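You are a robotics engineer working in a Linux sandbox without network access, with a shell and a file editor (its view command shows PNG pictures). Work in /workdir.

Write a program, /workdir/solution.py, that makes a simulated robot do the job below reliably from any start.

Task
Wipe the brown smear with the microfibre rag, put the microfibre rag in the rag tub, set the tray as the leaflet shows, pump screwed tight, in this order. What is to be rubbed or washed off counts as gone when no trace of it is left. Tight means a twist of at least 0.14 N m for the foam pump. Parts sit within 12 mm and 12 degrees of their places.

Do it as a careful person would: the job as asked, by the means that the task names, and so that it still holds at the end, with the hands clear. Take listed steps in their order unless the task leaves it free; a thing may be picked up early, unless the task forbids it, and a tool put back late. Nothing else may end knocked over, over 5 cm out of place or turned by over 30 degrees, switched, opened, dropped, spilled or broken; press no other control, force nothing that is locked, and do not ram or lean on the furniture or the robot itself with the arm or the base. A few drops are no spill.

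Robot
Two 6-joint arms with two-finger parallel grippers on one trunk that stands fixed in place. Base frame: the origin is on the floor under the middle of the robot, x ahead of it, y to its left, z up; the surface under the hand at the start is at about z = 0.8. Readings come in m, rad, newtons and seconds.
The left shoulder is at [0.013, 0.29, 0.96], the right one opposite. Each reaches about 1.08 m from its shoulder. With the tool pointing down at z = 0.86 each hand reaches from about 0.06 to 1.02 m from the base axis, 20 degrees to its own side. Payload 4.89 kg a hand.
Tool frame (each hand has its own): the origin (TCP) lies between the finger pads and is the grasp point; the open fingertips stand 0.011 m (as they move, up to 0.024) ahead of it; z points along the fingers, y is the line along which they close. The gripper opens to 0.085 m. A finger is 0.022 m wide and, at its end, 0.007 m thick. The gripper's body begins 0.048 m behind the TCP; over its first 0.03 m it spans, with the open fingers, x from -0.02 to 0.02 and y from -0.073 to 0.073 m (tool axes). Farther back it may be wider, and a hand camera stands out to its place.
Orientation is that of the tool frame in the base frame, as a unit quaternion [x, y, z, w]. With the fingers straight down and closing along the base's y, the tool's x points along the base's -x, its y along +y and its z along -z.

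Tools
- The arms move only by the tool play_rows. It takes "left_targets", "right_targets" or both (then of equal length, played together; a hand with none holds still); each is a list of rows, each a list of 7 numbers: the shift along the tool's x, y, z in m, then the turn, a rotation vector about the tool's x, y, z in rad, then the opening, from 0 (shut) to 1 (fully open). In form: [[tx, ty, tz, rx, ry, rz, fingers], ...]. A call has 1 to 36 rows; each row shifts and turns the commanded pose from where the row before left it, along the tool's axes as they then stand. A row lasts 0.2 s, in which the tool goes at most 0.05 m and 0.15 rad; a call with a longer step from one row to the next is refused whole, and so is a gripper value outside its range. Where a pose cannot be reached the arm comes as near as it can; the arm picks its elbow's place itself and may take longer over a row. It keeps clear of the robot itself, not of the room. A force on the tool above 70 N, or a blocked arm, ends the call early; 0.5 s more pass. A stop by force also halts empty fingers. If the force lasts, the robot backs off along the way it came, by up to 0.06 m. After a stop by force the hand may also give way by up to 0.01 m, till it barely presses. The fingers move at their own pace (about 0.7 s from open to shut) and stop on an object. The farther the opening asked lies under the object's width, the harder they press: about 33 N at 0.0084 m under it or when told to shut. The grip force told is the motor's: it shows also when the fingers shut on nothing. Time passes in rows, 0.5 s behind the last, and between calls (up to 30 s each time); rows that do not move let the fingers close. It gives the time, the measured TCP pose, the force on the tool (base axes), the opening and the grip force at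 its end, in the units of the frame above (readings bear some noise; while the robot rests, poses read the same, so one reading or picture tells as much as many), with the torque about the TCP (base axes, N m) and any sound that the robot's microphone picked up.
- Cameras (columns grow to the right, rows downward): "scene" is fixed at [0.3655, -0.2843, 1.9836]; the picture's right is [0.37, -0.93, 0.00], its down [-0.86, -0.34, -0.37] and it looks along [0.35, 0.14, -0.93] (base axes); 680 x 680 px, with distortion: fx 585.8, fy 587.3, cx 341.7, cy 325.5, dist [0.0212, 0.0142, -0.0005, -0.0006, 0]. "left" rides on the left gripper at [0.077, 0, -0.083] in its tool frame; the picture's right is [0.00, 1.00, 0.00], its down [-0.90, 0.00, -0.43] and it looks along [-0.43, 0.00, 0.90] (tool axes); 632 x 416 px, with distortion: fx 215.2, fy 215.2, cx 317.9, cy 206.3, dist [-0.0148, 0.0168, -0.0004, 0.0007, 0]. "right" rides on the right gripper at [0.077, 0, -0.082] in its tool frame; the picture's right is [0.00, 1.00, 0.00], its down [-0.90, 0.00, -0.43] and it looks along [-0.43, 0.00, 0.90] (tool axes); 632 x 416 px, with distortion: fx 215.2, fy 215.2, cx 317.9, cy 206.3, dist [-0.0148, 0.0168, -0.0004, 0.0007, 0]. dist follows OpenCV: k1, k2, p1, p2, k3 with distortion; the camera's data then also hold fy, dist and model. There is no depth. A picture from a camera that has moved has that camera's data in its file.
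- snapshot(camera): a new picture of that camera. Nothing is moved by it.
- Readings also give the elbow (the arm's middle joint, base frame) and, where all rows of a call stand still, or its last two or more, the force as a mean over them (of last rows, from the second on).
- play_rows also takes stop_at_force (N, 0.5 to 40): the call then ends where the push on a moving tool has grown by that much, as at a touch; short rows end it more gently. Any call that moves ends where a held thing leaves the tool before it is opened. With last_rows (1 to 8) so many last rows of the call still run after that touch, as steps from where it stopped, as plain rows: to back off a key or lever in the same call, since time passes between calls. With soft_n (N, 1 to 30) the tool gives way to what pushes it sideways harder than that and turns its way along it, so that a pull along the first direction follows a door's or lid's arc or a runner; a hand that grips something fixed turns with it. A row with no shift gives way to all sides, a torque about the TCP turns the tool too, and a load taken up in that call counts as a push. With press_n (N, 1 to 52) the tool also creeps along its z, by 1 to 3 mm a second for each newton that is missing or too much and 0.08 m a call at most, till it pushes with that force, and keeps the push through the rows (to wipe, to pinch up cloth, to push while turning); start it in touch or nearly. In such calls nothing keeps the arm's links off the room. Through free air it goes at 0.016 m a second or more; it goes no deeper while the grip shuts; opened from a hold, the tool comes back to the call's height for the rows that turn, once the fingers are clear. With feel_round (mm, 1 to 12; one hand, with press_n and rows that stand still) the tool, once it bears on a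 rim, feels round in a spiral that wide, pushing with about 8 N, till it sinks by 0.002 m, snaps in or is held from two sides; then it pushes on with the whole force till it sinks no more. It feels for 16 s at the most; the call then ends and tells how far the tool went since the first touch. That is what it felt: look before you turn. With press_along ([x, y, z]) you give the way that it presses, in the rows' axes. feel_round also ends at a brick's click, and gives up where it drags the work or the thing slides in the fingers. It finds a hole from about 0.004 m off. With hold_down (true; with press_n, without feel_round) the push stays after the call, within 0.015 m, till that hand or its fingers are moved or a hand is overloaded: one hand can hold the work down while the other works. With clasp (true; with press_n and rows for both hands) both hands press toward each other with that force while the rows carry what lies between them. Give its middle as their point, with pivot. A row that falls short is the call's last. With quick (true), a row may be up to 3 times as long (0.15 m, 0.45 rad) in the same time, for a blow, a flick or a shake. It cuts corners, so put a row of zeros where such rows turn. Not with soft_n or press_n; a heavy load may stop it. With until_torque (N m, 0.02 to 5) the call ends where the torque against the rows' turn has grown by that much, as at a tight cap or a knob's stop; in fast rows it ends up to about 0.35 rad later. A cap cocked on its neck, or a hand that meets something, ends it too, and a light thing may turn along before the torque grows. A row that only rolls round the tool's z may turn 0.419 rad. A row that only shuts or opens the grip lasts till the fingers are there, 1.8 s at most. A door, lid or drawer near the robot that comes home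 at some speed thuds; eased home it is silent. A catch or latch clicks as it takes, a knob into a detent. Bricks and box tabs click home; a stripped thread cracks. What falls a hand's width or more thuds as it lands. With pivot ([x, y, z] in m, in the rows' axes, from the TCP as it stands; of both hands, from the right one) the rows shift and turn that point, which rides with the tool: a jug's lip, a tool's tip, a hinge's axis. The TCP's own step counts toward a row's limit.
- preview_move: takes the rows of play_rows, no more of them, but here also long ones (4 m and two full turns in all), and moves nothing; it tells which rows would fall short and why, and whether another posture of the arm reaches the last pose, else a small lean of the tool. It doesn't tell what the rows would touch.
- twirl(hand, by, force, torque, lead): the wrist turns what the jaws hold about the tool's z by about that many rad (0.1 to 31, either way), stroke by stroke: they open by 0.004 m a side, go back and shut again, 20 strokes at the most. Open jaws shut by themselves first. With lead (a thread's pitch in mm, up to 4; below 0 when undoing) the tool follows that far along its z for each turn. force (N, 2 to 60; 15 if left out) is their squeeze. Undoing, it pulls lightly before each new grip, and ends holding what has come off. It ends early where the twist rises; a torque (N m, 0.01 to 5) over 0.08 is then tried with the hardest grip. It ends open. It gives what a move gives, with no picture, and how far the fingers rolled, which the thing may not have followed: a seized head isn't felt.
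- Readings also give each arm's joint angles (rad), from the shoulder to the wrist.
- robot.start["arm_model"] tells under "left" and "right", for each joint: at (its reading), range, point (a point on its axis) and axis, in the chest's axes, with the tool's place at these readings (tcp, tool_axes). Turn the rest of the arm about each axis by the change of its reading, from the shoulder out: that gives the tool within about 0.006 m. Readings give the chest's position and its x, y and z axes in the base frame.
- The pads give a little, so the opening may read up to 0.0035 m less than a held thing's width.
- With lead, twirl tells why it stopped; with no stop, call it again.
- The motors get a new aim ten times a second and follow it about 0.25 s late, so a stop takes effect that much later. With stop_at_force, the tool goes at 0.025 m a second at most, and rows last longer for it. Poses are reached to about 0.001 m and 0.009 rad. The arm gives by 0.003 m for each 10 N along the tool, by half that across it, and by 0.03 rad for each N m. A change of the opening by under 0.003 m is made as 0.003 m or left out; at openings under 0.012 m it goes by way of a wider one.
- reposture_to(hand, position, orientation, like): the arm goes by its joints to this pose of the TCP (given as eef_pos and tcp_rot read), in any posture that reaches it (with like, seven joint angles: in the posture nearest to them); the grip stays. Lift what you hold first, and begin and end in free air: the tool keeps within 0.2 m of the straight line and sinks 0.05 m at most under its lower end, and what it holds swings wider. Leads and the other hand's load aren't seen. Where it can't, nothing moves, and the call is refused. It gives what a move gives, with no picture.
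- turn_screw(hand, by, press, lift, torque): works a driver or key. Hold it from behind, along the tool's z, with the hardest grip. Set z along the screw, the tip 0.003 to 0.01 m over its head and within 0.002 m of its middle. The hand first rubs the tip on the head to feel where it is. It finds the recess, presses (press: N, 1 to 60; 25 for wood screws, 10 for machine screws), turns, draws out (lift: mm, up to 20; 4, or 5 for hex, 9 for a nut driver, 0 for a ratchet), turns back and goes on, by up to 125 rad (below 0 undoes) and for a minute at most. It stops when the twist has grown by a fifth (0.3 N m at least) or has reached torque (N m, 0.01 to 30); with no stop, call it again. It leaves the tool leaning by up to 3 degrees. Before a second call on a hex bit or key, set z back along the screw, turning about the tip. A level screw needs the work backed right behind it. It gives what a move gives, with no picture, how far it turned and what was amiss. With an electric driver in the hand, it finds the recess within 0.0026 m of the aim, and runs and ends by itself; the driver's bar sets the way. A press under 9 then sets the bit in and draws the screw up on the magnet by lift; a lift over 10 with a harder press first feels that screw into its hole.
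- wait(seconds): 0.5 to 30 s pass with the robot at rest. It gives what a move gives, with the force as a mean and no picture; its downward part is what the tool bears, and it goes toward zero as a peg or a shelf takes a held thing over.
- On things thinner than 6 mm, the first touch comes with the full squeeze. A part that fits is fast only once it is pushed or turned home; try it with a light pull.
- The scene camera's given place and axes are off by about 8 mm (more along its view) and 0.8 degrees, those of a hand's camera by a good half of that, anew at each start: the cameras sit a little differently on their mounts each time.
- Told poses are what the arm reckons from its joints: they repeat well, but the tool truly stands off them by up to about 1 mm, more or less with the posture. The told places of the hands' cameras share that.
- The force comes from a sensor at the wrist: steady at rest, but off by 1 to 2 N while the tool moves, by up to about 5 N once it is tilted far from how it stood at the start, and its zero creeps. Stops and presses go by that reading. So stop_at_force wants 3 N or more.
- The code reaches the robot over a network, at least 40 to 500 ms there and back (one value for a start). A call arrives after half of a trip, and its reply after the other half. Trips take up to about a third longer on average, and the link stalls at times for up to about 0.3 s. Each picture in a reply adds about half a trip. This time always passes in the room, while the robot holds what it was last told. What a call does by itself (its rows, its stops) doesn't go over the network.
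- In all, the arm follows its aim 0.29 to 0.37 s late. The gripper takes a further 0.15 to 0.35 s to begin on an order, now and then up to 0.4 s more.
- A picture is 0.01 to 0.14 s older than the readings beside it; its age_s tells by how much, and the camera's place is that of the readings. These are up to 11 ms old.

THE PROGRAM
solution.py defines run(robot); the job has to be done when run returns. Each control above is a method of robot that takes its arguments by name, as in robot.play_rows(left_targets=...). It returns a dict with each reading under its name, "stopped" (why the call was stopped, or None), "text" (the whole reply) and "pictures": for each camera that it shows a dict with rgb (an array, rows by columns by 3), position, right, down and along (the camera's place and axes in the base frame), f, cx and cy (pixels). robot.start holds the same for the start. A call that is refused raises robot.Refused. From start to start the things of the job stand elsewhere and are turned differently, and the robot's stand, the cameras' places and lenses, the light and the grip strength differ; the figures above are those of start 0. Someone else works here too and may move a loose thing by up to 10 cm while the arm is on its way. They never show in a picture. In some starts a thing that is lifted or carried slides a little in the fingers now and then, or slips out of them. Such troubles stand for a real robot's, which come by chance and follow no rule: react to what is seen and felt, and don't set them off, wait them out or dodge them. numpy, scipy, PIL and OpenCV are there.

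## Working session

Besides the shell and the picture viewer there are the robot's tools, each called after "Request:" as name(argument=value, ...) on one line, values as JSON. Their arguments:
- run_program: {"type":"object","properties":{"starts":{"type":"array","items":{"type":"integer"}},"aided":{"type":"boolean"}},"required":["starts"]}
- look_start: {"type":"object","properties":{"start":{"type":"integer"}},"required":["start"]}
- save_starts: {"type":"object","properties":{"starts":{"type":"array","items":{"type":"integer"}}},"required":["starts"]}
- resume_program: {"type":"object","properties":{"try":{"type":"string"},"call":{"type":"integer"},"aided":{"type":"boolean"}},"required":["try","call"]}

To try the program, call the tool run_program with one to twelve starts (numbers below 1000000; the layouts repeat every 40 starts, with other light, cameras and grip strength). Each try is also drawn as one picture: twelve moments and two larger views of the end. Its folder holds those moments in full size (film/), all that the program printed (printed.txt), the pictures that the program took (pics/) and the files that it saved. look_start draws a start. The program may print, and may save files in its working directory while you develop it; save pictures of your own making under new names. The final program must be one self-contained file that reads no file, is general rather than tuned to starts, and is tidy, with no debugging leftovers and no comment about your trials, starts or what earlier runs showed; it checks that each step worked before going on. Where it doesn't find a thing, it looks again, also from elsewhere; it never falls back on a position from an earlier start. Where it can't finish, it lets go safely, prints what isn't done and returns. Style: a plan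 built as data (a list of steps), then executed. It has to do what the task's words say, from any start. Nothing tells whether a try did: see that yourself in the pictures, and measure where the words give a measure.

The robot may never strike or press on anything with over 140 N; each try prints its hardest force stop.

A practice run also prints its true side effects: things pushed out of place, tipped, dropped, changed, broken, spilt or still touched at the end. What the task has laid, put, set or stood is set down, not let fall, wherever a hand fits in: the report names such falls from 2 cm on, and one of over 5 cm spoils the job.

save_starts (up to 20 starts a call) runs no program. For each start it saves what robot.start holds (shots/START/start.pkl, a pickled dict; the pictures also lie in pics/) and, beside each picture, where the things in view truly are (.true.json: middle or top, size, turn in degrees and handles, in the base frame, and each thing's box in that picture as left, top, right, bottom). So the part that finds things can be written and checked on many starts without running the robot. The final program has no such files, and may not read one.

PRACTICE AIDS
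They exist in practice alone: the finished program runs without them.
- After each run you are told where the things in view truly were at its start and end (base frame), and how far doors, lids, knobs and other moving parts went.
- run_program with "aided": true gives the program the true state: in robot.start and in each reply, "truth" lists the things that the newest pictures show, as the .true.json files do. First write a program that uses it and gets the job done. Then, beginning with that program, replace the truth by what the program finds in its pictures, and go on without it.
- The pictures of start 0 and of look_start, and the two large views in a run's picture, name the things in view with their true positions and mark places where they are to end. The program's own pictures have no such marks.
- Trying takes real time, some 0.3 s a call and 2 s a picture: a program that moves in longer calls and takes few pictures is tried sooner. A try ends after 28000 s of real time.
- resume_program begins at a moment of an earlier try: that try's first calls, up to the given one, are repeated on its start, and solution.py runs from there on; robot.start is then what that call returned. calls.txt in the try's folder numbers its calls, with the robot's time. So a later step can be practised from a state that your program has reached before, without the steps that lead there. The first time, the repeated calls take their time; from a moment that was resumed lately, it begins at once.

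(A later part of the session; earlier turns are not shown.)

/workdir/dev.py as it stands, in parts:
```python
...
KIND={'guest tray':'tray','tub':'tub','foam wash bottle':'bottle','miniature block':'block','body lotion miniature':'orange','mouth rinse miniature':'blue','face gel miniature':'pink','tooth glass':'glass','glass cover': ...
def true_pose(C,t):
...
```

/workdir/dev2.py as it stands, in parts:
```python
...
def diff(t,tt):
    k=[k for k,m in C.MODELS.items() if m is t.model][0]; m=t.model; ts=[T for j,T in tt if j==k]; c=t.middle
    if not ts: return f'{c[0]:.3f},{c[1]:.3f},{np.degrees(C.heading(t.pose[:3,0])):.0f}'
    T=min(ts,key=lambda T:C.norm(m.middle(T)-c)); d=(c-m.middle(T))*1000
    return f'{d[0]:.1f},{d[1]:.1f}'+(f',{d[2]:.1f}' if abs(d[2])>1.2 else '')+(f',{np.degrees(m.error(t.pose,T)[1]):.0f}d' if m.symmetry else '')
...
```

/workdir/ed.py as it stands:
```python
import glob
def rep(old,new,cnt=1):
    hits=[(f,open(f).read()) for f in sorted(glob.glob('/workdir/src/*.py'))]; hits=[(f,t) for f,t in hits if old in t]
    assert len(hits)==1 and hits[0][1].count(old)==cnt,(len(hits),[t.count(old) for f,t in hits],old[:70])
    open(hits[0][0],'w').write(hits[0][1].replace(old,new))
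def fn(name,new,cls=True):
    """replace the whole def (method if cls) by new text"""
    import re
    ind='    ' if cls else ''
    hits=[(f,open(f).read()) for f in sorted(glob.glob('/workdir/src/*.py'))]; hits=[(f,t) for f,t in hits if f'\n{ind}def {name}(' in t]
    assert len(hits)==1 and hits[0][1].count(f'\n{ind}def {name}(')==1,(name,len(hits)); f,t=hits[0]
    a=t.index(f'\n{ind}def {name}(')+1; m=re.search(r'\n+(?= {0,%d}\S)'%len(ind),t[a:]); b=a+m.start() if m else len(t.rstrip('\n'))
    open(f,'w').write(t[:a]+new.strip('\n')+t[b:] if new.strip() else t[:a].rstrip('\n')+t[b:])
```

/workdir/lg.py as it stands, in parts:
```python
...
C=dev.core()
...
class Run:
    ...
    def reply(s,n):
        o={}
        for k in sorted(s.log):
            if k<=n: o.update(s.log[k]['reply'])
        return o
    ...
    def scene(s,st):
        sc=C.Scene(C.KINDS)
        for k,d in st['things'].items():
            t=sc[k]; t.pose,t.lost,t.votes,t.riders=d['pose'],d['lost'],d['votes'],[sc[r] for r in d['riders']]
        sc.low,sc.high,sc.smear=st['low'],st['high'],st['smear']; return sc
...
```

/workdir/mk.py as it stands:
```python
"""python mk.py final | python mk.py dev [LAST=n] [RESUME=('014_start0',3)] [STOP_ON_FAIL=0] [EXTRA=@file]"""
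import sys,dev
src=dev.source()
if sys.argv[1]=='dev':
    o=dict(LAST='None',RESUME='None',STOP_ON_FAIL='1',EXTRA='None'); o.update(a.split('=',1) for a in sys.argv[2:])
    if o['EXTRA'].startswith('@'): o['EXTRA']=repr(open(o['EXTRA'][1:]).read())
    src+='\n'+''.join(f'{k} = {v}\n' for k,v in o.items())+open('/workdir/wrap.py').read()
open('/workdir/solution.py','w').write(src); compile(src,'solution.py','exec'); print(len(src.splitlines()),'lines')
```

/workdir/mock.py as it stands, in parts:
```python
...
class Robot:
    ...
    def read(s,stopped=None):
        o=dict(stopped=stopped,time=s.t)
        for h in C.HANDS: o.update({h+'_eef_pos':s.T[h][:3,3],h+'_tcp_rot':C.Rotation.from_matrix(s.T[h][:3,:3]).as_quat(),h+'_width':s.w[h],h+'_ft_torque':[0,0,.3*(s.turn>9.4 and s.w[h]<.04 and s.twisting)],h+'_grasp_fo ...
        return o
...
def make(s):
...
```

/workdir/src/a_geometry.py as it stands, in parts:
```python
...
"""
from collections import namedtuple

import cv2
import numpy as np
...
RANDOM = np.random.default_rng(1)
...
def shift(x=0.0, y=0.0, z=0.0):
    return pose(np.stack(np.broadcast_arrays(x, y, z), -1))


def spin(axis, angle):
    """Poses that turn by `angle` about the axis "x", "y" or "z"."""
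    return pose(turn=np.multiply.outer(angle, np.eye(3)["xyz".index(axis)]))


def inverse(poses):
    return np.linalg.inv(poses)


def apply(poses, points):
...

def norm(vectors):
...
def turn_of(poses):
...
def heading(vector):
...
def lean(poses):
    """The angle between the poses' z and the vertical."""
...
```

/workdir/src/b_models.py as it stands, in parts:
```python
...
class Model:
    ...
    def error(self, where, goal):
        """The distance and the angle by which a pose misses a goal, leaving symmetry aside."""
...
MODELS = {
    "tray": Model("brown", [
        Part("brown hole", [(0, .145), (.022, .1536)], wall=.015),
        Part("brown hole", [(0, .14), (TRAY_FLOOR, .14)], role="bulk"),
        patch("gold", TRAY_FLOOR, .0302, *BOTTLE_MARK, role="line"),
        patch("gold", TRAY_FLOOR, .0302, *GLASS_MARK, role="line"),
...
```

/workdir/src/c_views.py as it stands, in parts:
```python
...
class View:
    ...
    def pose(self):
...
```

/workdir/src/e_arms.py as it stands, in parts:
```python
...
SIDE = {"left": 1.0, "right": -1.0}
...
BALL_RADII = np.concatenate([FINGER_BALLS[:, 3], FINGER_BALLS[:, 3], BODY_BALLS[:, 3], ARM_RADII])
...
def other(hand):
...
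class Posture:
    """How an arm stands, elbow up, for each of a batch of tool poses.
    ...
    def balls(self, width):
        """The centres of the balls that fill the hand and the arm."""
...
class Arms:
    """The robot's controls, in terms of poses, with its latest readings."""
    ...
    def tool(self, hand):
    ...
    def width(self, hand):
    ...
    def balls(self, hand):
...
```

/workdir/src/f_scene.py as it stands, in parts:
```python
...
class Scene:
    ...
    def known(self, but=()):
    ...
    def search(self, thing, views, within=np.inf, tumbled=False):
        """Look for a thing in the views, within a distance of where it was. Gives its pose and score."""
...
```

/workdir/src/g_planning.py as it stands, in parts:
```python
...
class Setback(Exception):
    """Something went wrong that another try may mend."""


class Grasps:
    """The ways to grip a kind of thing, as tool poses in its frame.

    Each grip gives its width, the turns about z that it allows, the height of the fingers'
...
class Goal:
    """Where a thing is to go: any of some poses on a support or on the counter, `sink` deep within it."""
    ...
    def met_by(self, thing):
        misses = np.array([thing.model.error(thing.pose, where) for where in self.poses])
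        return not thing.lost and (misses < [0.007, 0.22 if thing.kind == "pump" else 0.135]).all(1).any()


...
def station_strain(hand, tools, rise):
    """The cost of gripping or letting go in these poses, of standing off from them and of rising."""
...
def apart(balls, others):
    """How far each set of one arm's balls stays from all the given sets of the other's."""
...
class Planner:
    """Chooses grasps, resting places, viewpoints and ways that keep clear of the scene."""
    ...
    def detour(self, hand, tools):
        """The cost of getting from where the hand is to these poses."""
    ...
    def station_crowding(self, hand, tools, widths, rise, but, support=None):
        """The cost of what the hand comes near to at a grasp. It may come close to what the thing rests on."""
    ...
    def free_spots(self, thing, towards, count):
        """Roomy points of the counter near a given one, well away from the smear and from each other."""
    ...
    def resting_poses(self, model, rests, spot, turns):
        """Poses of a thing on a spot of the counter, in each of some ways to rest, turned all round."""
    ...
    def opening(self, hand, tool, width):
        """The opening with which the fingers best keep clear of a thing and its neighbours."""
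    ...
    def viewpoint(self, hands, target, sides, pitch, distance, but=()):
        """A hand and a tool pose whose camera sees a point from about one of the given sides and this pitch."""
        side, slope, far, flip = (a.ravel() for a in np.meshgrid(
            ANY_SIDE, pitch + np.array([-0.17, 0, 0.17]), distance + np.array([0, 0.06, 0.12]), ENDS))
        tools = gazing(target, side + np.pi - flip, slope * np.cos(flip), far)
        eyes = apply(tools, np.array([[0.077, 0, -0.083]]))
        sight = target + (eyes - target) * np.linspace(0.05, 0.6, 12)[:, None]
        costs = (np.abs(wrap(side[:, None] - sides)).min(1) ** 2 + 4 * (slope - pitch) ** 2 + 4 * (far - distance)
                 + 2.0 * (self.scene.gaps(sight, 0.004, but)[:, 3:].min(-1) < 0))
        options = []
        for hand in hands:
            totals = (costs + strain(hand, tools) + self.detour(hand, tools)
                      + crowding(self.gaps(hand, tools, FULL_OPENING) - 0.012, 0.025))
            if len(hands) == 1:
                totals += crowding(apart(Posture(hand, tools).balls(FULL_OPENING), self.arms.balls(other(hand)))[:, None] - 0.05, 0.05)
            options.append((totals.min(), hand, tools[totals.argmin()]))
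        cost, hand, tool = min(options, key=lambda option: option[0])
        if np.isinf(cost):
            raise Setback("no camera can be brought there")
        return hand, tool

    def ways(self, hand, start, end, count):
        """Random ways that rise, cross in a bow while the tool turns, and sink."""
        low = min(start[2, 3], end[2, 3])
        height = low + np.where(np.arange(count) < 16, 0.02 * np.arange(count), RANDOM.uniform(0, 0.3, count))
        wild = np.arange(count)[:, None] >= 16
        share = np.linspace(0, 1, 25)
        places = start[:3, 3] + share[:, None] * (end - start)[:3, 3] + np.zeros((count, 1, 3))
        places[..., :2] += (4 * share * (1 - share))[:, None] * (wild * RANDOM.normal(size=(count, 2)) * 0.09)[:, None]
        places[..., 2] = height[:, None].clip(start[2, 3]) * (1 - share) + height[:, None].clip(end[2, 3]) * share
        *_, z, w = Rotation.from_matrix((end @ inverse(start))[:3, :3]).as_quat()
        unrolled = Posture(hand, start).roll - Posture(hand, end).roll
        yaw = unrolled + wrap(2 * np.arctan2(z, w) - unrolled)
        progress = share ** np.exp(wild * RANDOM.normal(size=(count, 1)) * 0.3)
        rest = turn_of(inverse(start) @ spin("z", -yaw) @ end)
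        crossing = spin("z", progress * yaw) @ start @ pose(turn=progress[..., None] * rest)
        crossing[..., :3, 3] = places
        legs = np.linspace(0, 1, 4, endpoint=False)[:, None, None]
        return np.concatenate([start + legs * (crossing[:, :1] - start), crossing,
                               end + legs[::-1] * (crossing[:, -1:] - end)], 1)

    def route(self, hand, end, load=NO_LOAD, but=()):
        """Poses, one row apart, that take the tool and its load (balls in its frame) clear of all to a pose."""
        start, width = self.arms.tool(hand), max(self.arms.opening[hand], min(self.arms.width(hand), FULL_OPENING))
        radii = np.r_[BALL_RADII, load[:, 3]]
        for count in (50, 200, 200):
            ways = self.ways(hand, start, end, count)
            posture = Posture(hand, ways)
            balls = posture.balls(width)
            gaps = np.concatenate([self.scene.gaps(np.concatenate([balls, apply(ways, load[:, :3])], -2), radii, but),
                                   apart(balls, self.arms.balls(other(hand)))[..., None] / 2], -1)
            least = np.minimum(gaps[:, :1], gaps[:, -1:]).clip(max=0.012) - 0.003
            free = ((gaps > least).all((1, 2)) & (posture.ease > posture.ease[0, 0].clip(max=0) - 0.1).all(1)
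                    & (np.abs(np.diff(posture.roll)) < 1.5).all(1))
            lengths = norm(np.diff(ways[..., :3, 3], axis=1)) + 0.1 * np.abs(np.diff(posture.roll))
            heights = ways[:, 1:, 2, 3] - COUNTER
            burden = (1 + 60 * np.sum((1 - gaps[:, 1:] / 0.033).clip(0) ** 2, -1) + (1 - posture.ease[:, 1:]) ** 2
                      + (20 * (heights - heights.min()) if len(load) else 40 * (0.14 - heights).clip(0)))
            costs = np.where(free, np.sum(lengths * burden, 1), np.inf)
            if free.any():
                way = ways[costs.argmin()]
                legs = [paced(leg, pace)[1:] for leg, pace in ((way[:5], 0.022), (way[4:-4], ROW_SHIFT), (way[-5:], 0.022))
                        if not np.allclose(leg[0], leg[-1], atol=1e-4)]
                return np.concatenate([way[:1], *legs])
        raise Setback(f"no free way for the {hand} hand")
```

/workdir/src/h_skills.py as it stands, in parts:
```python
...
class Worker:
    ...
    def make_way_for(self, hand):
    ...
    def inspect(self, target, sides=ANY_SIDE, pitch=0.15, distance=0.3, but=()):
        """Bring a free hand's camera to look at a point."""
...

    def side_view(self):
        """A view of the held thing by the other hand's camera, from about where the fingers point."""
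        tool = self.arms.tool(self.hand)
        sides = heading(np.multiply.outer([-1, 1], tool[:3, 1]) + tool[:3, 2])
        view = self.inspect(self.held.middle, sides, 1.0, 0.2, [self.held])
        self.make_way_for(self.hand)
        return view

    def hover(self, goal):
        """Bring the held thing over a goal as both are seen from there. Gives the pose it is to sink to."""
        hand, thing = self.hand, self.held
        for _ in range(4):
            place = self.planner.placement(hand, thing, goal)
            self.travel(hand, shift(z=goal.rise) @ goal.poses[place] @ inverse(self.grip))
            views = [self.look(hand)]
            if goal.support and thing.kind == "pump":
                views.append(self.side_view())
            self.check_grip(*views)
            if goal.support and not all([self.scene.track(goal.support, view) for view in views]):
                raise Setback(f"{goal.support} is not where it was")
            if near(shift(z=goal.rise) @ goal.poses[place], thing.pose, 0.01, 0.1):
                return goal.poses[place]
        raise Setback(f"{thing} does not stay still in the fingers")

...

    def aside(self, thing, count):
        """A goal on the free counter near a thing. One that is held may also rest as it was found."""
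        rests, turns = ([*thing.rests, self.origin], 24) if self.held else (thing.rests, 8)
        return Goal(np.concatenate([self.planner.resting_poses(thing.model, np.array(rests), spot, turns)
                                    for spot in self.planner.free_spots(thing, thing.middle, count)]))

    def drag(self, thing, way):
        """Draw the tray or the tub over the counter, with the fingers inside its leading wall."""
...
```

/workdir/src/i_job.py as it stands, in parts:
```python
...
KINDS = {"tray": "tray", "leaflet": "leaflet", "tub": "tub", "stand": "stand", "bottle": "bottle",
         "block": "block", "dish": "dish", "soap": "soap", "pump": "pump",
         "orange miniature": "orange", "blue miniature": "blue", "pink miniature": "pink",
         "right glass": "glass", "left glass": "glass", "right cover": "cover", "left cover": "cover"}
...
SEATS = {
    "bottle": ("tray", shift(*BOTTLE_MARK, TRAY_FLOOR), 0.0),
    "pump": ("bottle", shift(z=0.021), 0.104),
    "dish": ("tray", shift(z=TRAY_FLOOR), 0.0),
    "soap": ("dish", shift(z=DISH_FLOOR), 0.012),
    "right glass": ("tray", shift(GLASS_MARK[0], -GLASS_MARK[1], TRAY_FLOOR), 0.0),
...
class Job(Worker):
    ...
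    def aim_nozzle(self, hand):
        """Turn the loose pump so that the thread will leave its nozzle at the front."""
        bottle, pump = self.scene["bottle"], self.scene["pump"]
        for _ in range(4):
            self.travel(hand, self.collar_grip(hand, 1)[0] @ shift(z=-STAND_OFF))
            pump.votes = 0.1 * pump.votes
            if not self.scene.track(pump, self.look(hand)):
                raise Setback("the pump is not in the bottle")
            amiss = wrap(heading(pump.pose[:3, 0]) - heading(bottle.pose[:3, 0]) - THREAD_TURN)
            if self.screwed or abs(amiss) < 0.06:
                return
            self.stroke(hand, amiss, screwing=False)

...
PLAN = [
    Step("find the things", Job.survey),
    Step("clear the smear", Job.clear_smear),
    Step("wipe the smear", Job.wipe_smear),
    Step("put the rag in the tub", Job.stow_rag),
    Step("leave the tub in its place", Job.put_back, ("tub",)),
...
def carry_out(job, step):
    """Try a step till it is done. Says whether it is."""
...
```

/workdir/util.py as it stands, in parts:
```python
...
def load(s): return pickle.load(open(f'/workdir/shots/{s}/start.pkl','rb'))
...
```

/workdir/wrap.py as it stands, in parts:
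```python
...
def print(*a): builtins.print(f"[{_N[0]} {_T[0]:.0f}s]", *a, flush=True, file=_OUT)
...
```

```bash
cd /workdir; export OMP_NUM_THREADS=1; cat > t18.py <<'E'
from lg import *
import re
# all self-collision / out-of-reach events in the logs, with my model's gap
for d in sorted(glob.glob('runs/0[12]*/log.pkl')):
    name=d.split('/')[1]
    try: R=Run(name)
    except Exception as e: continue
    for n,l in R.log.items():
        t=l['reply'].get('text','')
        m=re.search(r'(\w+) hand out of reach.*',t)
        if m:
            r=R.reply(n); A=C.Arms(types.SimpleNamespace(start=r))
            bl,br=A.balls('left'),A.balls('right')
            g=C.cdist(bl,br)-C.BALL_RADII[:,None]-C.BALL_RADII
            i,j=np.unravel_index(g.argmin(),g.shape); N=len(C.BALL_RADII)
            print(name,n,m.group(0)[50:190],'| gap %.3f'%g.min(),i-N,j-N,'ease %.2f'%C.Posture(m.group(1),A.tool(m.group(1))).ease)
E
python t18.py
```

```text
015_start5 36 arm can: row 4 (row 4: the arm would meet the other arm; short by 0.016 m and 0.0 rad) | gap -0.005 -30 -15 ease 1.00
015_start5 54 arm can: row 3 (row 3: the arm would meet the other arm; short by 0.004 m and 0.0 rad) | gap -0.003 -30 -15 ease 1.00
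015_start5 63 arm can: row 4 (row 4: the arm would meet the other arm; short by 0.002 m and 0.122 rad) | gap -0.002 -40 -15 ease 1.00
015_start5 64 arm can: row 1 (row 1: the arm would meet the other arm; short by 0.002 m and 0.14 rad) | gap -0.002 -40 -15 ease 1.00
015_start5 65 arm can: row 1 (row 1: the arm would meet the other arm; short by 0.002 m and 0.14 rad) | gap -0.002 -40 -15 ease 1.00
015_start5 66 arm can: row 1 (row 1: the arm would meet the other arm; short by 0.002 m and 0.14 rad) | gap -0.002 -40 -15 ease 1.00
023_start12 116 rm can: row 19 (row 19: the arm would meet the other arm; short by 0.026 m and 0.105 rad) | gap 0.017 -1 -11 ease 0.64
```

View /workdir/v/a.png

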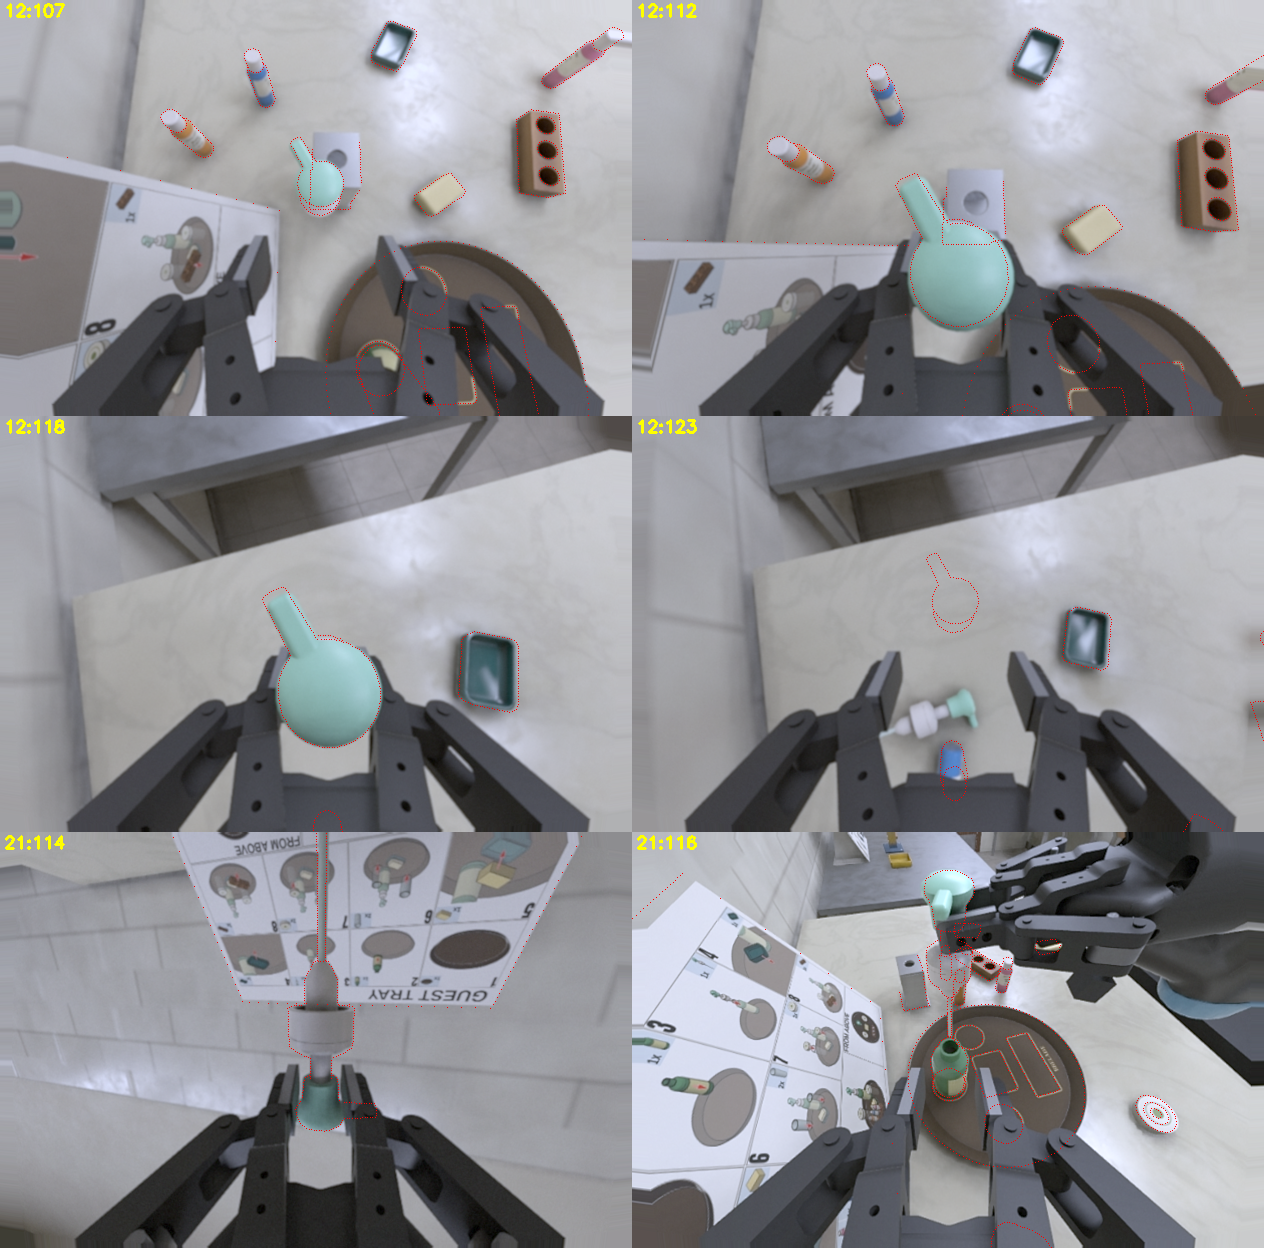

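```bash
cd /workdir; export OMP_NUM_THREADS=1; cat > e1.py <<'E'
from ed import *
rep('''apart(balls, self.arms.balls(other(hand)))[..., None] / 2], -1)''','''apart(balls, self.arms.balls(other(hand)))[..., None] / 2 - 0.012], -1)''')
fn('aside','''
    def aside(self, thing, count):
        """A goal on the free counter near a thing. One that is held may also lie as it was found."""
        rests = [*thing.rests, self.origin] if self.held and lean(self.origin) > 1.2 else thing.rests
        return Goal(np.concatenate([self.planner.resting_poses(thing.model, np.array(rests), spot, 24 if self.held else 8)
                                    for spot in self.planner.free_spots(thing, thing.middle, count)]))
''')
E
python e1.py; ls runs/023_start12 runs/023_start12/film | head -40; cat runs/023_start12/printed.txt | head; head -c 600 runs/023_start12/calls.txt; cat dev.py
```

```text
runs/023_start12:
calls.txt
film
film.png
log.pkl
out.txt
pics
printed.txt
solution.py

runs/023_start12/film:
00_0s.png
01_18s.png
02_46s.png
03_86s.png
04_103s.png
05_132s.png
06_157s.png
07_215s.png
08_254s.png
09_304s.png
10_392s.png
11_465s.png
1 1.4 s play_rows
2 1.5 s snapshot
3 4.2 s play_rows
4 4.3 s snapshot
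5 6.2 s play_rows
6 8.3 s play_rows
7 8.5 s snapshot
8 11.1 s play_rows
9 11.3 s snapshot
10 14.3 s play_rows
11 17.9 s play_rows
12 18.1 s snapshot
13 21.2 s play_rows
14 21.3 s snapshot
15 27.5 s play_rows
16 27.6 s snapshot
17 33.2 s play_rows
18 33.4 s snapshot
19 36.7 s play_rows
20 40.5 s play_rows
21 40.6 s snapshot
22 41.8 s play_rows
23 46.5 s play_rows
24 46.6 s snapshot
25 72.9 s play_rows
26 75.7 s play_rows
27 75.9 s snapshot
28 77.5 s play_rows
29 81.1 s play_rows
30 83.3 s play_rows
31 84.7 s play_rows
32 84.8"""load src/*.py into one namespace + truth helpers"""
import glob,pickle,sys,os,types,numpy as np
def source(upto='z',root='/workdir/src'): return ''.join(open(f).read() for f in sorted(glob.glob(root+'/*.py')) if os.path.basename(f)[0]<=upto)
def core(upto='z'):
    m=types.ModuleType('core'); sys.modules['core']=m
    for f in sorted(glob.glob('/workdir/src/*.py')):
        if os.path.basename(f)[0]<=upto: exec(compile(open(f).read(),f,'exec'),m.__dict__)
    return m
KIND={'guest tray':'tray','tub':'tub','foam wash bottle':'bottle','miniature block':'block','body lotion miniature':'orange','mouth rinse miniature':'blue','face gel miniature':'pink','tooth glass':'glass','glass cover':'cover','china dish':'dish','guest soap':'soap','foam pump':'pump'}
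def true_pose(C,t):
    k=KIND[t['name']]; yaw=np.radians(t['yaw'])
    if k=='tub': return C.shift(t['top'][0],t['top'][1],t['top'][2]-.004)@C.spin('z',yaw+np.pi/2)
    m=C.MODELS[k]
    if k=='pump':
        tl=np.radians(t['tilt'])
        if t['tilt']<30: R=C.spin('z',yaw-np.pi/2)
        elif t['tilt']<86: R=C.spin('z',yaw-np.pi/2)@C.spin('y',tl)
        else: R=C.spin('z',yaw)@C.spin('x',tl)
        return C.pose(t['centre'])@R@C.shift(-.008,0,-.0825)@C.spin('z',np.pi)
    return C.pose(t['centre'])@C.spin('z',yaw+np.pi/2)@C.shift(z=-t['size'][2]/2)
def true_things(C,s):
    import truth
    out=[]
    for n,ts in truth.things(s%40).items():
        if n in KIND:
            for t in ts: out.append((KIND[n],true_pose(C,t)))
    return out
np.set_printoptions(precision=4,suppress=True,linewidth=170)
def toolpose(C,st,h): return C.pose(st[h+'_eef_pos'],C.Rotation.from_quat(st[h+'_tcp_rot']).as_rotvec())
def views(C,d,names,cams=None):
    from util import ld
    cams={} if cams is None else cams; out=[]
    for n in names:
        e=ld(f'{d}/{n}.pkl'); st=e['st']
        h=min(('left','right'),key=lambda h:np.linalg.norm(np.array(st[h+'_eef_pos'])-e['cam']['position']))
        T=toolpose(C,st,h)
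        if h not in cams: cams[h]=C.Camera(e['cam'],T)
        v=C.View(cams[h],e['cam'],T); v.hand=h; v.truth=e.get('truth'); v.width=st[h+'_width']; v.name=n; out.append(v)
    return out,cams
SHOW=dict(counter=(215,205,170),smear=(150,100,0),glass=(0,255,255),murk=(0,150,200),rag=(110,140,90),purple=(150,0,200),brown=(70,45,30),white=(255,255,255),card=(230,200,255),steel=(130,130,140),black=(20,20,20),yellow=(255,230,0),label=(200,220,80),green=(0,130,0),leaf=(120,255,0),mint=(100,255,180),tube=(190,255,190),teal=(0,90,90),blue=(0,60,255),pink=(255,60,160),orange=(255,130,0),wood=(170,80,40),hole=(90,0,0))
def classmap(v): return np.clip(sum(v.chances[k][...,None]/255.*np.array(c) for k,c in SHOW.items()),0,255).astype(np.uint8)
```

```bash
cd /workdir; export OMP_NUM_THREADS=1; cat > fin.py <<'E'
"""end errors (mm / deg) against the true tray, from the last truth in an aided log"""
from lg import *
SH={'bottle':'bot','pump':'pump','dish':'dish','soap':'soap','right glass':'rg','left glass':'lg','right cover':'rc','left cover':'lc','block':'blk','orange miniature':'or','blue miniature':'bl','pink miniature':'pk'}
for d in sorted(sum([glob.glob(f'runs/{a}*/log.pkl') for a in sys.argv[1:]],[])):
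    R=Run(d.split('/')[1]); last={}
    for n in sorted(R.log):
        tr=R.log[n]['reply'].get('truth') or []
        for k in {t['name'] for t in tr}:
            ts=[t for t in tr if t['name']==k]
            if k in dev.KIND and (len(ts)>1 or dev.KIND[k] not in('glass','cover')): last[dev.KIND[k]]=ts
    if 'tray' not in last: continue
    P={'tray':dev.true_pose(C,last['tray'][0])}; o=[]
    for name,(sup,place,_) in C.SEATS.items():
        P[name]=P[sup]@(C.shift(z=.0175) if name=='pump' else place); k=C.KINDS[name]; m=C.MODELS[k]
        if k not in last: continue
        e=min(m.error(dev.true_pose(C,t),P[name]) for t in last[k])
        o.append(f"{SH[name]} {e[0]*1000:.0f}/{np.degrees(e[1]):.0f}" if e[0]<.03 else '')
    print(R.name,' '.join(o))
E
python fin.py 021 022 023
```

```text
021_start17 bot 4/2 pump 4/3 dish 1/2 soap 1/1 rg 2/0 lg 1/0 rc 2/0 lc 2/0 blk 1/0 or 2/3 bl 1/3 pk 1/1
021_start2 bot 1/2 pump 1/3 dish 1/0 soap 2/0 rg 1/0 lg 1/0 rc 2/0 lc 1/0 blk 2/1 or 2/3 bl 2/2 pk 3/1
021_start22   dish 1/0 soap 2/1 rg 2/0 lg 2/0 rc 3/0 lc 2/0 blk 0/0 or 2/3 bl 0/1 pk 1/1
021_start26 bot 1/1 pump 1/1 dish 1/0 soap 1/1 rg 1/0 lg 1/0 rc 2/0 lc 2/0 blk 1/0 or 1/1 bl 1/2 pk 3/1
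022_start1 bot 1/4 pump 1/0 dish 0/0 soap 1/1 rg 2/0 lg 3/0 rc 2/0 lc 3/0 blk 1/0 or 1/5 bl 1/1 pk 1/1
022_start12 bot 5/1 pump 4/2 dish 1/0 soap 1/0 rg 2/0 lg 2/0 rc 1/0 lc 2/0 blk 2/0 or 2/6 bl 2/0 pk 2/1
022_start21 bot 1/3           
022_start22 bot 1/7           
022_start27 bot 2/2 pump 2/0 dish 1/1 soap 1/0 rg 2/0 lg 1/0 rc 2/0 lc 1/0 blk 1/0 or 1/4 bl 1/3 pk 1/0
022_start32 bot 1/1 pump 0/7 dish 1/1 soap 2/1  lg 1/0  lc 2/0 blk 2/0 or 2/0 bl 2/2 pk 3/2
022_start39 bot 1/2           
022_start6 bot 1/1 pump 2/3 dish 1/0 soap 0/0 rg 1/0 lg 1/0 rc 1/0 lc 2/0 blk 2/0 or 2/5 bl 1/3 pk 2/0
023_start12 bot 2/3 pump 2/2          
023_start21 bot 1/5 pump 1/1          
023_start22 bot 1/2 pump 1/9          
023_start39 bot 2/1 pump 3/1          
```

```bash
cd /workdir; export OMP_NUM_THREADS=1; cat > e1.py <<'E'
from ed import *
rep('''        return not thing.lost and (misses < [0.007, 0.22 if thing.kind == "pump" else 0.135]).all(1).any()''',
'''        angle = {"pump": 0.22, "bottle": 0.09}.get(thing.kind, 0.135)
        return not thing.lost and (misses < [0.007, angle]).all(1).any()''')
rep('''abs(amiss) < 0.06:''','''abs(amiss) < 0.045:''')
E
python e1.py; (python mock.py 'range(0,20)' > m0.txt &  python mock.py 'range(20,40)' > m1.txt; wait); grep -c . m0.txt m1.txt; grep -h "setback\|Error" m0.txt m1.txt | cut -c1-300; python mk.py dev STOP_ON_FAIL=1
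```

```text
m0.txt:20
m1.txt:20
8 195s cpu 11 ease 0.9 bottle@0.08; setback (put the pump in the bottle): no camera can be brought there
24 185s cpu 11 ease 0.8 bottle@0.08; setback (put the pump in the bottle): no free way for the left hand
37 217s cpu 12 ease 0.2 bottle:r c1.6 t30 aside; bottle@0.46; bottle@0.08; setback (put the pump in the bottle): no free way for the left hand
38 212s cpu 10 ease 0.8 bottle@0.08; setback (put the pump in the bottle): no free way for the left hand
2244 lines
```

```bash
cd /workdir; export OMP_NUM_THREADS=1; cat > t19.py <<'E'
import sys; a=sys.argv[1]; sys.argv=sys.argv[:1]
from mock import *
vp=C.Planner.viewpoint
def vp2(s,hands,target,sides,pitch,distance,but=()):
    if pitch<.95: return vp(s,hands,target,sides,pitch,distance,but)
    o=C.other(hands[0]); T=s.arms.tool(o); msg=f"{o[0]} tcp{T[:3,3].round(2)} z{T[:3,2].round(2)} sides{np.degrees(sides).round()}"
    try: h,t=vp(s,hands,target,sides,pitch,distance,but)
    except C.Setback: print(msg,'NONE'); raise
    e=C.apply(t,np.array([[.077,0,-.083]]))[0]-target; b=C.Posture(h,t).balls(.085)
    print(msg,f"-> side {np.degrees(C.heading(e)):.0f} pitch {np.arccos(e[2]/C.norm(e)):.2f} d {C.norm(e):.2f} |y.sight| {abs(T[:3,1]@e)/C.norm(e):.2f} apart {C.apart(b,s.arms.balls(o)):.3f} roll {C.Posture(h,t).roll:.1f}",end=' ')
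    return h,t
C.Planner.viewpoint=vp2
for s in eval(a):
    NOTE.clear(); j=make(s); C.TRIES=1; print(s,end=' ')
    for st in C.PLAN[1:8]:
        if not C.carry_out(j,st): break
    print([n for n in NOTE if 'setback' in n])
E
python t19.py '[8,24,37,38,12,0,1,2,3]'
```

```text
8 r tcp[ 0.78 -0.12  1.07] z[ 0.24 -0.73 -0.64] sides[-125.  -19.] NONE
['setback (put the pump in the bottle): no camera can be brought there']
24 r tcp[ 0.71 -0.18  1.07] z[-0.03 -0.77 -0.64] sides[-145.  -39.] -> side 180 pitch 1.17 d 0.20 |y.sight| 0.92 apart 0.067 roll 2.9 ['setback (put the pump in the bottle): no free way for the left hand']
37 r tcp[ 0.79 -0.15  1.07] z[ 0.26 -0.72 -0.64] sides[ -17. -123.] -> side 75 pitch 1.00 d 0.26 |y.sight| 0.48 apart 0.052 roll -1.1 ['setback (put the pump in the bottle): no free way for the left hand']
38 r tcp[ 0.77 -0.16  1.07] z[ 0.24 -0.73 -0.64] sides[ -19. -125.] -> side -165 pitch 1.17 d 0.20 |y.sight| 0.92 apart 0.052 roll 2.7 ['setback (put the pump in the bottle): no free way for the left hand']
12 r tcp[ 0.72 -0.04  1.07] z[ 0.12 -0.49 -0.87] sides[ -13. -139.] -> side -165 pitch 1.17 d 0.20 |y.sight| 0.92 apart 0.086 roll 2.8 ['setback (put the pump in the bottle): no free way for the left hand']
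0 r tcp[ 0.78 -0.14  1.07] z[ 0.26 -0.43 -0.87] sides[-122.    4.] -> side -165 pitch 1.17 d 0.20 |y.sight| 0.89 apart 0.070 roll 2.8 ['setback (put the pump in the bottle): no free way for the left hand']
1 r tcp[ 0.75 -0.1   1.07] z[ 0.48  0.13 -0.87] sides[-48.  78.] -> side 75 pitch 0.83 d 0.20 |y.sight| 0.64 apart 0.110 roll -1.2 []
2 r tcp[ 0.71 -0.16  1.1 ] z[-0.45  0.88 -0.17] sides[162.  72.] -> side 165 pitch 1.00 d 0.20 |y.sight| 0.63 apart 0.114 roll -0.3 []
3 r tcp[0.72 0.06 1.07] z[ 0.18  0.85 -0.5 ] sides[127.  29.] -> side 135 pitch 1.00 d 0.20 |y.sight| 0.71 apart 0.091 roll 0.5 []
```

```bash
cd /workdir; export OMP_NUM_THREADS=1; cat > e1.py <<'E'
from ed import *
fn('placement','''
    def placement(self, hand, thing, goal):
        """Which of a goal's poses the held thing is best brought to. The pump is held out to the other hand."""
        tools = shift(z=0.003) @ goal.poses @ inverse(thing.pose) @ self.arms.tool(hand)
        widths = np.full(len(tools), self.arms.width(hand))
        costs = (station_strain(hand, tools, goal.rise) + self.detour(hand, tools)
                 + self.station_crowding(hand, tools, widths, goal.rise, [thing, *thing.riders], goal.support))
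        if thing.kind == "pump" and goal.support:
            costs += 2 * (0.3 + SIDE[hand] * tools[:, 1, 2]).clip(0)
        if np.isinf(costs.min()) and (goal.support or len(costs) > 1):
            raise Setback(f"{thing} cannot be set down there as it is held")
        return costs.argmin()
''')
E
python e1.py; (python t19.py 'range(0,20)' > m0.txt &  python t19.py 'range(20,40)' > m1.txt; wait); cat m0.txt m1.txt | sed 's/tcp.*z\[/z[/; s/sides.*->//' | cut -c1-150
```

```text
0 r z[ 0.35  0.36 -0.87]  side 120 pitch 1.00 d 0.26 |y.sight| 0.81 apart 0.105 roll 0.6 []
1 r z[ 0.35  0.35 -0.87]  side 120 pitch 1.00 d 0.26 |y.sight| 0.81 apart 0.104 roll 0.6 []
2 r z[-0.45  0.88 -0.17]  side 165 pitch 1.00 d 0.20 |y.sight| 0.63 apart 0.114 roll -0.3 []
3 r z[ 0.18  0.85 -0.5 ]  side 135 pitch 1.00 d 0.20 |y.sight| 0.71 apart 0.091 roll 0.5 []
4 r z[-0.35  0.68 -0.64]  side 165 pitch 1.17 d 0.20 |y.sight| 0.68 apart 0.106 roll -0.2 []
5 r z[ 0.34  0.37 -0.87]  side 120 pitch 1.00 d 0.26 |y.sight| 0.80 apart 0.106 roll 0.6 []
6 r z[ 0.4   0.3  -0.87]  side 105 pitch 0.83 d 0.20 |y.sight| 0.68 apart 0.101 roll -2.0 []
7 r z[ 0.39  0.66 -0.64]  side 105 pitch 1.00 d 0.20 |y.sight| 0.61 apart 0.099 roll 1.1 []
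8 r z[ 0.64  0.42 -0.64]  side 90 pitch 1.00 d 0.20 |y.sight| 0.71 apart 0.086 roll 1.2 []
9 r z[-0.46  0.73 -0.5 ]  side 165 pitch 1.00 d 0.20 |y.sight| 0.57 apart 0.100 roll -0.3 []
10 r z[-0.17  0.75 -0.64]  side 150 pitch 1.17 d 0.20 |y.sight| 0.67 apart 0.107 roll 0.1 []
11 r z[ 0.98  0.14 -0.17]  side 75 pitch 0.83 d 0.20 |y.sight| 0.68 apart 0.124 roll -1.3 []
12 r z[-0.35  0.36 -0.87]  side 75 pitch 0.83 d 0.20 |y.sight| 0.63 apart 0.090 roll -1.1 []
13 r z[-0.47  0.81 -0.34]  side 165 pitch 1.00 d 0.20 |y.sight| 0.60 apart 0.110 roll -0.2 []
14 r z[ 0.51  0.79 -0.34]  side 105 pitch 1.00 d 0.20 |y.sight| 0.63 apart 0.121 roll 0.9 []
15 r z[ 0.68  0.35 -0.64]  side 75 pitch 1.00 d 0.20 |y.sight| 0.63 apart 0.095 roll 1.6 []
16 r z[ 0.39  0.31 -0.87]  side 105 pitch 0.83 d 0.20 |y.sight| 0.68 apart 0.102 roll -2.0 []
17 r z[-0.41  0.84 -0.34]  side 165 pitch 1.00 d 0.20 |y.sight| 0.64 apart 0.105 roll -0.3 []
18 r z[ 0.38  0.66 -0.64]  side 120 pitch 1.17 d 0.20 |y.sight| 0.80 apart 0.092 roll 0.6 []
19 r z[ 0.81  0.47 -0.34]  side 90 pitch 1.00 d 0.20 |y.sight| 0.73 apart 0.106 roll 1.3 []
20 r z[-0.27  0.9  -0.34]  side 150 pitch 1.00 d 0.20 |y.sight| 0.57 apart 0.115 roll 0.0 []
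21 r z[ 0.98  0.02 -0.17]  side 75 pitch 0.83 d 0.20 |y.sight| 0.71 apart 0.116 roll -1.2 []
22 r z[-0.09  0.86 -0.5 ]  side 135 pitch 1.00 d 0.20 |y.sight| 0.53 apart 0.097 roll 0.4 []
23 r z[ 0.57  0.75 -0.34]  side 105 pitch 1.00 d 0.20 |y.sight| 0.66 apart 0.106 roll 0.9 []
24 r z[ 0.68  0.36 -0.64]  side 75 pitch 1.00 d 0.20 |y.sight| 0.62 apart 0.098 roll 1.5 []
25 r z[ 0.65  0.41 -0.64]  side 90 pitch 1.17 d 0.20 |y.sight| 0.78 apart 0.095 roll 1.3 []
26 r z[ 0.69  0.32 -0.64]  side 75 pitch 0.83 d 0.20 |y.sight| 0.57 apart 0.132 roll -1.1 []
27 r z[-0.26  0.9  -0.34]  side 150 pitch 1.00 d 0.20 |y.sight| 0.58 apart 0.109 roll -0.2 []
28 r z[ 0.64  0.69 -0.34]  side 105 pitch 1.17 d 0.20 |y.sight| 0.78 apart 0.116 roll 0.7 []
29 r z[ 0.02  0.64 -0.77]  side 135 pitch 1.00 d 0.20 |y.sight| 0.62 apart 0.086 roll 0.4 []
30 r z[ 0.36  0.35 -0.87]  side 120 pitch 1.00 d 0.26 |y.sight| 0.82 apart 0.103 roll 0.7 []
31 r z[ 0.65  0.41 -0.64]  side 75 pitch 0.83 d 0.20 |y.sight| 0.50 apart 0.148 roll -1.1 []
32 r z[ 0.73  0.46 -0.5 ]  side 90 pitch 1.00 d 0.20 |y.sight| 0.71 apart 0.089 roll 1.4 []
33 r z[-0.19  0.74 -0.64]  side 150 pitch 1.17 d 0.20 |y.sight| 0.66 apart 0.107 roll -0.0 []
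34 r z[ 0.52  0.56 -0.64]  side 105 pitch 1.17 d 0.20 |y.sight| 0.78 apart 0.095 roll 0.9 []
35 r z[-0.21  0.84 -0.5 ]  side 150 pitch 1.00 d 0.20 |y.sight| 0.61 apart 0.099 roll 0.0 []
36 ['setback (put the pump in the bottle): no free way for the right hand']
37 r z[-0.26  0.72 -0.64]  side 165 pitch 1.17 d 0.20 |y.sight| 0.75 apart 0.099 roll -0.2 []
38 r z[-0.24  0.73 -0.64]  side 165 pitch 1.17 d 0.20 |y.sight| 0.77 apart 0.096 roll -0.2 []
39 r z[ 0.39  0.66 -0.64]  side 105 pitch 1.17 d 0.20 |y.sight| 0.66 apart 0.096 roll 0.9 []
```

```bash
cd /workdir; export OMP_NUM_THREADS=1; cat > t14.py <<'E'
import sys; a=sys.argv[1]; sys.argv=sys.argv[:1]
from mock import *
def why(s,hand,end,load,but):
    start=s.arms.tool(hand); width=max(s.arms.opening[hand],min(s.arms.width(hand),.085)); radii=np.r_[C.BALL_RADII,load[:,3]]
    ways=s.ways(hand,start,end,200); P=C.Posture(hand,ways); balls=P.balls(width)
    gaps=np.concatenate([s.scene.gaps(np.concatenate([balls,C.apply(ways,load[:,:3])],-2),radii,but),C.apart(balls,s.arms.balls(C.other(hand)))[...,None]/2-.012],-1)
    least=np.minimum(gaps[:,:1],gaps[:,-1:]).clip(max=.012)-.003
    names=['counter','back','left']+[t.name for t in s.scene.known(but)]+['arm']
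    print(hand,'from',start[:3,3].round(2),start[:3,2].round(2),'roll %.1f'%P.roll[0,0],'to',end[:3,3].round(2),end[:3,2].round(2),'roll %.1f'%P.roll[0,-1],'ease',P.ease[0,[0,-1]].round(2))
    print(' blocked:',{n:round(float(b),2) for n,b in zip(names,(gaps<=least).any(1).mean(0)) if b>0},'ease',(P.ease<=P.ease[0,0].clip(max=0)-.1).any(1).mean(),'roll',(np.abs(np.diff(P.roll))>=1.5).any(1).mean())
    print(' ease',P.ease[5].round(1)); print(' span',P.span[5].round(2))
rt=C.Planner.route
def rt2(s,hand,end,load=C.NO_LOAD,but=()):
    try: return rt(s,hand,end,load,but)
    except C.Setback: why(s,hand,end,load,but); raise
C.Planner.route=rt2
if __name__=='__main__':
  for s in eval(a):
    NOTE.clear(); j=make(s); C.TRIES=1; print(s)
    for st in C.PLAN[1:]:
        if not C.carry_out(j,st): break
    print([n for n in NOTE if 'setback' in n or 'pump' in n])
E
python t14.py '[36,36]'
```

```text
36
right from [ 0.95 -0.31  0.88] [ 0.04  0.28 -0.96] roll -2.6 to [ 0.8  -0.01  1.06] [-0.29  0.89 -0.34] roll 0.9 ease [0.73 0.37]
 blocked: {'back': 0.24, 'leaflet': 0.28, 'stand': 0.04, 'bottle': 0.02} ease 1.0 roll 0.0
 ease [ 0.7  0.6  0.4  0.2 -0.1  0.7  1.   1.   1.   1.   1.   0.9  0.2 -0.7 -1.7 -2.7 -3.7 -4.5 -5.2 -5.7 -5.9 -5.9 -5.7 -5.2 -4.4 -3.4 -2.2 -0.6  0.4  0.4  0.4  0.4  0.4]
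 span [0.79 0.79 0.8  0.81 0.81 0.79 0.77 0.76 0.75 0.76 0.77 0.78 0.8  0.83 0.86 0.89 0.92 0.95 0.97 0.98 0.99 0.99 0.98 0.97 0.94 0.91 0.88 0.83 0.77 0.77 0.77 0.77 0.77]
['pump:r c2.5 t16', 'pump w0.0366 c2.5 t16 out[-0.  0.]', 'setback (put the pump in the bottle): no free way for the right hand']
36
right from [ 0.95 -0.31  0.88] [ 0.04  0.28 -0.96] roll -2.6 to [ 0.8  -0.01  1.06] [-0.29  0.89 -0.34] roll 0.9 ease [0.73 0.37]
 blocked: {'back': 0.26, 'leaflet': 0.26, 'stand': 0.04, 'bottle': 0.01} ease 1.0 roll 0.005
 ease [ 0.7  0.6  0.4  0.2 -0.1  0.7  1.   1.   1.   1.   1.   0.9  0.2 -0.7 -1.7 -2.7 -3.7 -4.5 -5.2 -5.7 -5.9 -5.9 -5.7 -5.2 -4.4 -3.4 -2.2 -0.6  0.4  0.4  0.4  0.4  0.4]
 span [0.79 0.79 0.8  0.81 0.81 0.79 0.77 0.76 0.75 0.76 0.77 0.78 0.8  0.83 0.86 0.89 0.92 0.95 0.97 0.98 0.99 0.99 0.98 0.97 0.94 0.91 0.88 0.83 0.77 0.77 0.77 0.77 0.77]
['pump:r c2.5 t16', 'pump w0.0366 c2.5 t16 out[-0. -0.]', 'setback (put the pump in the bottle): no free way for the right hand']
```

```bash
cd /workdir; export OMP_NUM_THREADS=1; cat > e1.py <<'E'
from ed import *
rep('''        progress = share ** np.exp(wild * RANDOM.normal(size=(count, 1)) * 0.3)
        rest = turn_of(inverse(start) @ spin("z", -yaw) @ end)
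        crossing = spin("z", progress * yaw) @ start @ pose(turn=progress[..., None] * rest)
''','''        tilt = turn_of(inverse(start) @ spin("z", -yaw) @ end)
        pauses = wild * RANDOM.random((2, count, 1)) * np.array([0.4, 0.75])[:, None, None]
        yawed, tilted = ((share - pauses * RANDOM.random(pauses.shape)) / (1 - pauses)).clip(0, 1)
        crossing = spin("z", yawed * yaw) @ start @ pose(turn=tilted[..., None] * tilt)
''')
rep('''for count in (50, 200, 200):''','''for count in (50, 200, 200, 200):''')
fn('side_view','''
    def side_views(self):
        """A view of the held thing by the other hand's camera, from about where the fingers point, if one can be had."""
        tool, views = self.arms.tool(self.hand), []
        sides = heading(np.multiply.outer([-1, 1], tool[:3, 1]) + tool[:3, 2])
        with suppress(NoWay):
            views.append(self.inspect(self.held.middle, sides, 1.0, 0.2, [self.held]))
            self.make_way_for(self.hand)
        return views
''')
rep('''views.append(self.side_view())''','''views += self.side_views()''')
rep('''from collections import namedtuple
''','''from collections import namedtuple
from contextlib import suppress
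''')
rep('''    """Something went wrong that another try may mend."""
''','''    """Something went wrong that another try may mend."""


class NoWay(Setback):
    """A hand has no free way to where it should go, and has not moved."""
''')
rep('''raise Setback("no camera can be brought there")''','''raise NoWay("no camera can be brought there")''')
rep('''raise Setback(f"no free way for the {hand} hand")''','''raise NoWay(f"no free way for the {hand} hand")''')
E
python e1.py; python - <<'E'
import re
t=open('/workdir/src/h_skills.py').read()
t=t.replace('''            views.append(self.inspect(self.held.middle, sides, 1.0, 0.2, [self.held]))
            self.make_way_for(self.hand)
''','''            views.append(self.inspect(self.held.middle, sides, 1.0, 0.2, [self.held]))
        self.make_way_for(self.hand)
''')
open('/workdir/src/h_skills.py','w').write(t)
E
(python t14.py 'range(0,20)' > m0.txt &  python t14.py 'range(20,40)' > m1.txt; wait); cat m0.txt m1.txt | grep -v '^\[\]$' | tr '\n' ' ' | cut -c1-2500; python mk.py dev STOP_ON_FAIL=1
```

```text
0 1 ['pump:r c2.0 t2 aside'] 2 ['pump:r c6.0 t16', 'pump w0.025 c6.0 t16 out[-0.  0.]'] 3 ['pump:r c2.4 t7 aside'] 4 5 6 7 8 9 10 11 ['pump:r c3.3 t15', 'pump w0.0366 c3.3 t15 out[ 0. -0.]'] 12 13 ['pump:r c2.8 t30', 'pump w0.0366 c2.8 t30 out[-0.04 -0.04]'] 14 ['pump:r c3.1 t16', 'pump w0.0366 c3.1 t16 out[ 0. -0.]'] 15 ['pump w0.0366 c2.2 t43 out[-0.05 -0.11]'] 16 17 ['pump:r c3.9 t26', 'pump w0.0366 c3.9 t26 out[-0.12  0.  ]'] 18 ['pump:r c2.5 t3 aside'] 19 ['pump:r c3.3 t30', 'pump w0.0366 c3.3 t30 out[-0.  0.]'] 20 ['pump:r c2.5 t8', 'pump w0.0366 c2.5 t8 out[-0.  0.]'] 21 ['pump:r c5.4 t12', 'pump w0.025 c5.4 t12 out[0. 0.]'] 22 ['pump:r c5.3 t36', 'pump w0.0314 c5.3 t36 out[-0.09  0.08]'] 23 24 25 26 ['pump:r c2.6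 t33', 'pump w0.0366 c2.6 t33 out[0. 0.]'] 27 28 ['pump:r c3.8 t23', 'pump w0.0366 c3.8 t23 out[-0.  0.]'] 29 30 31 ['pump w0.0366 c2.5 t43 out[-0.06  0.1 ]'] 32 ['pump:r c3.2 t36', 'pump w0.0366 c3.2 t36 out[-0. -0.]'] 33 34 ['pump:r c2.7 t22 aside', 'pump w0.0366 c2.7 t22 out[0. 0.]'] 35 36 ['pump:r c2.5 t16', 'pump w0.0366 c2.5 t16 out[-0.  0.]'] 37 38 39 ['pump:r c7.8 t33 aside', 'pump w0.0366 c7.8 t33 out[-0.  0.]'] 
2253 lines
```

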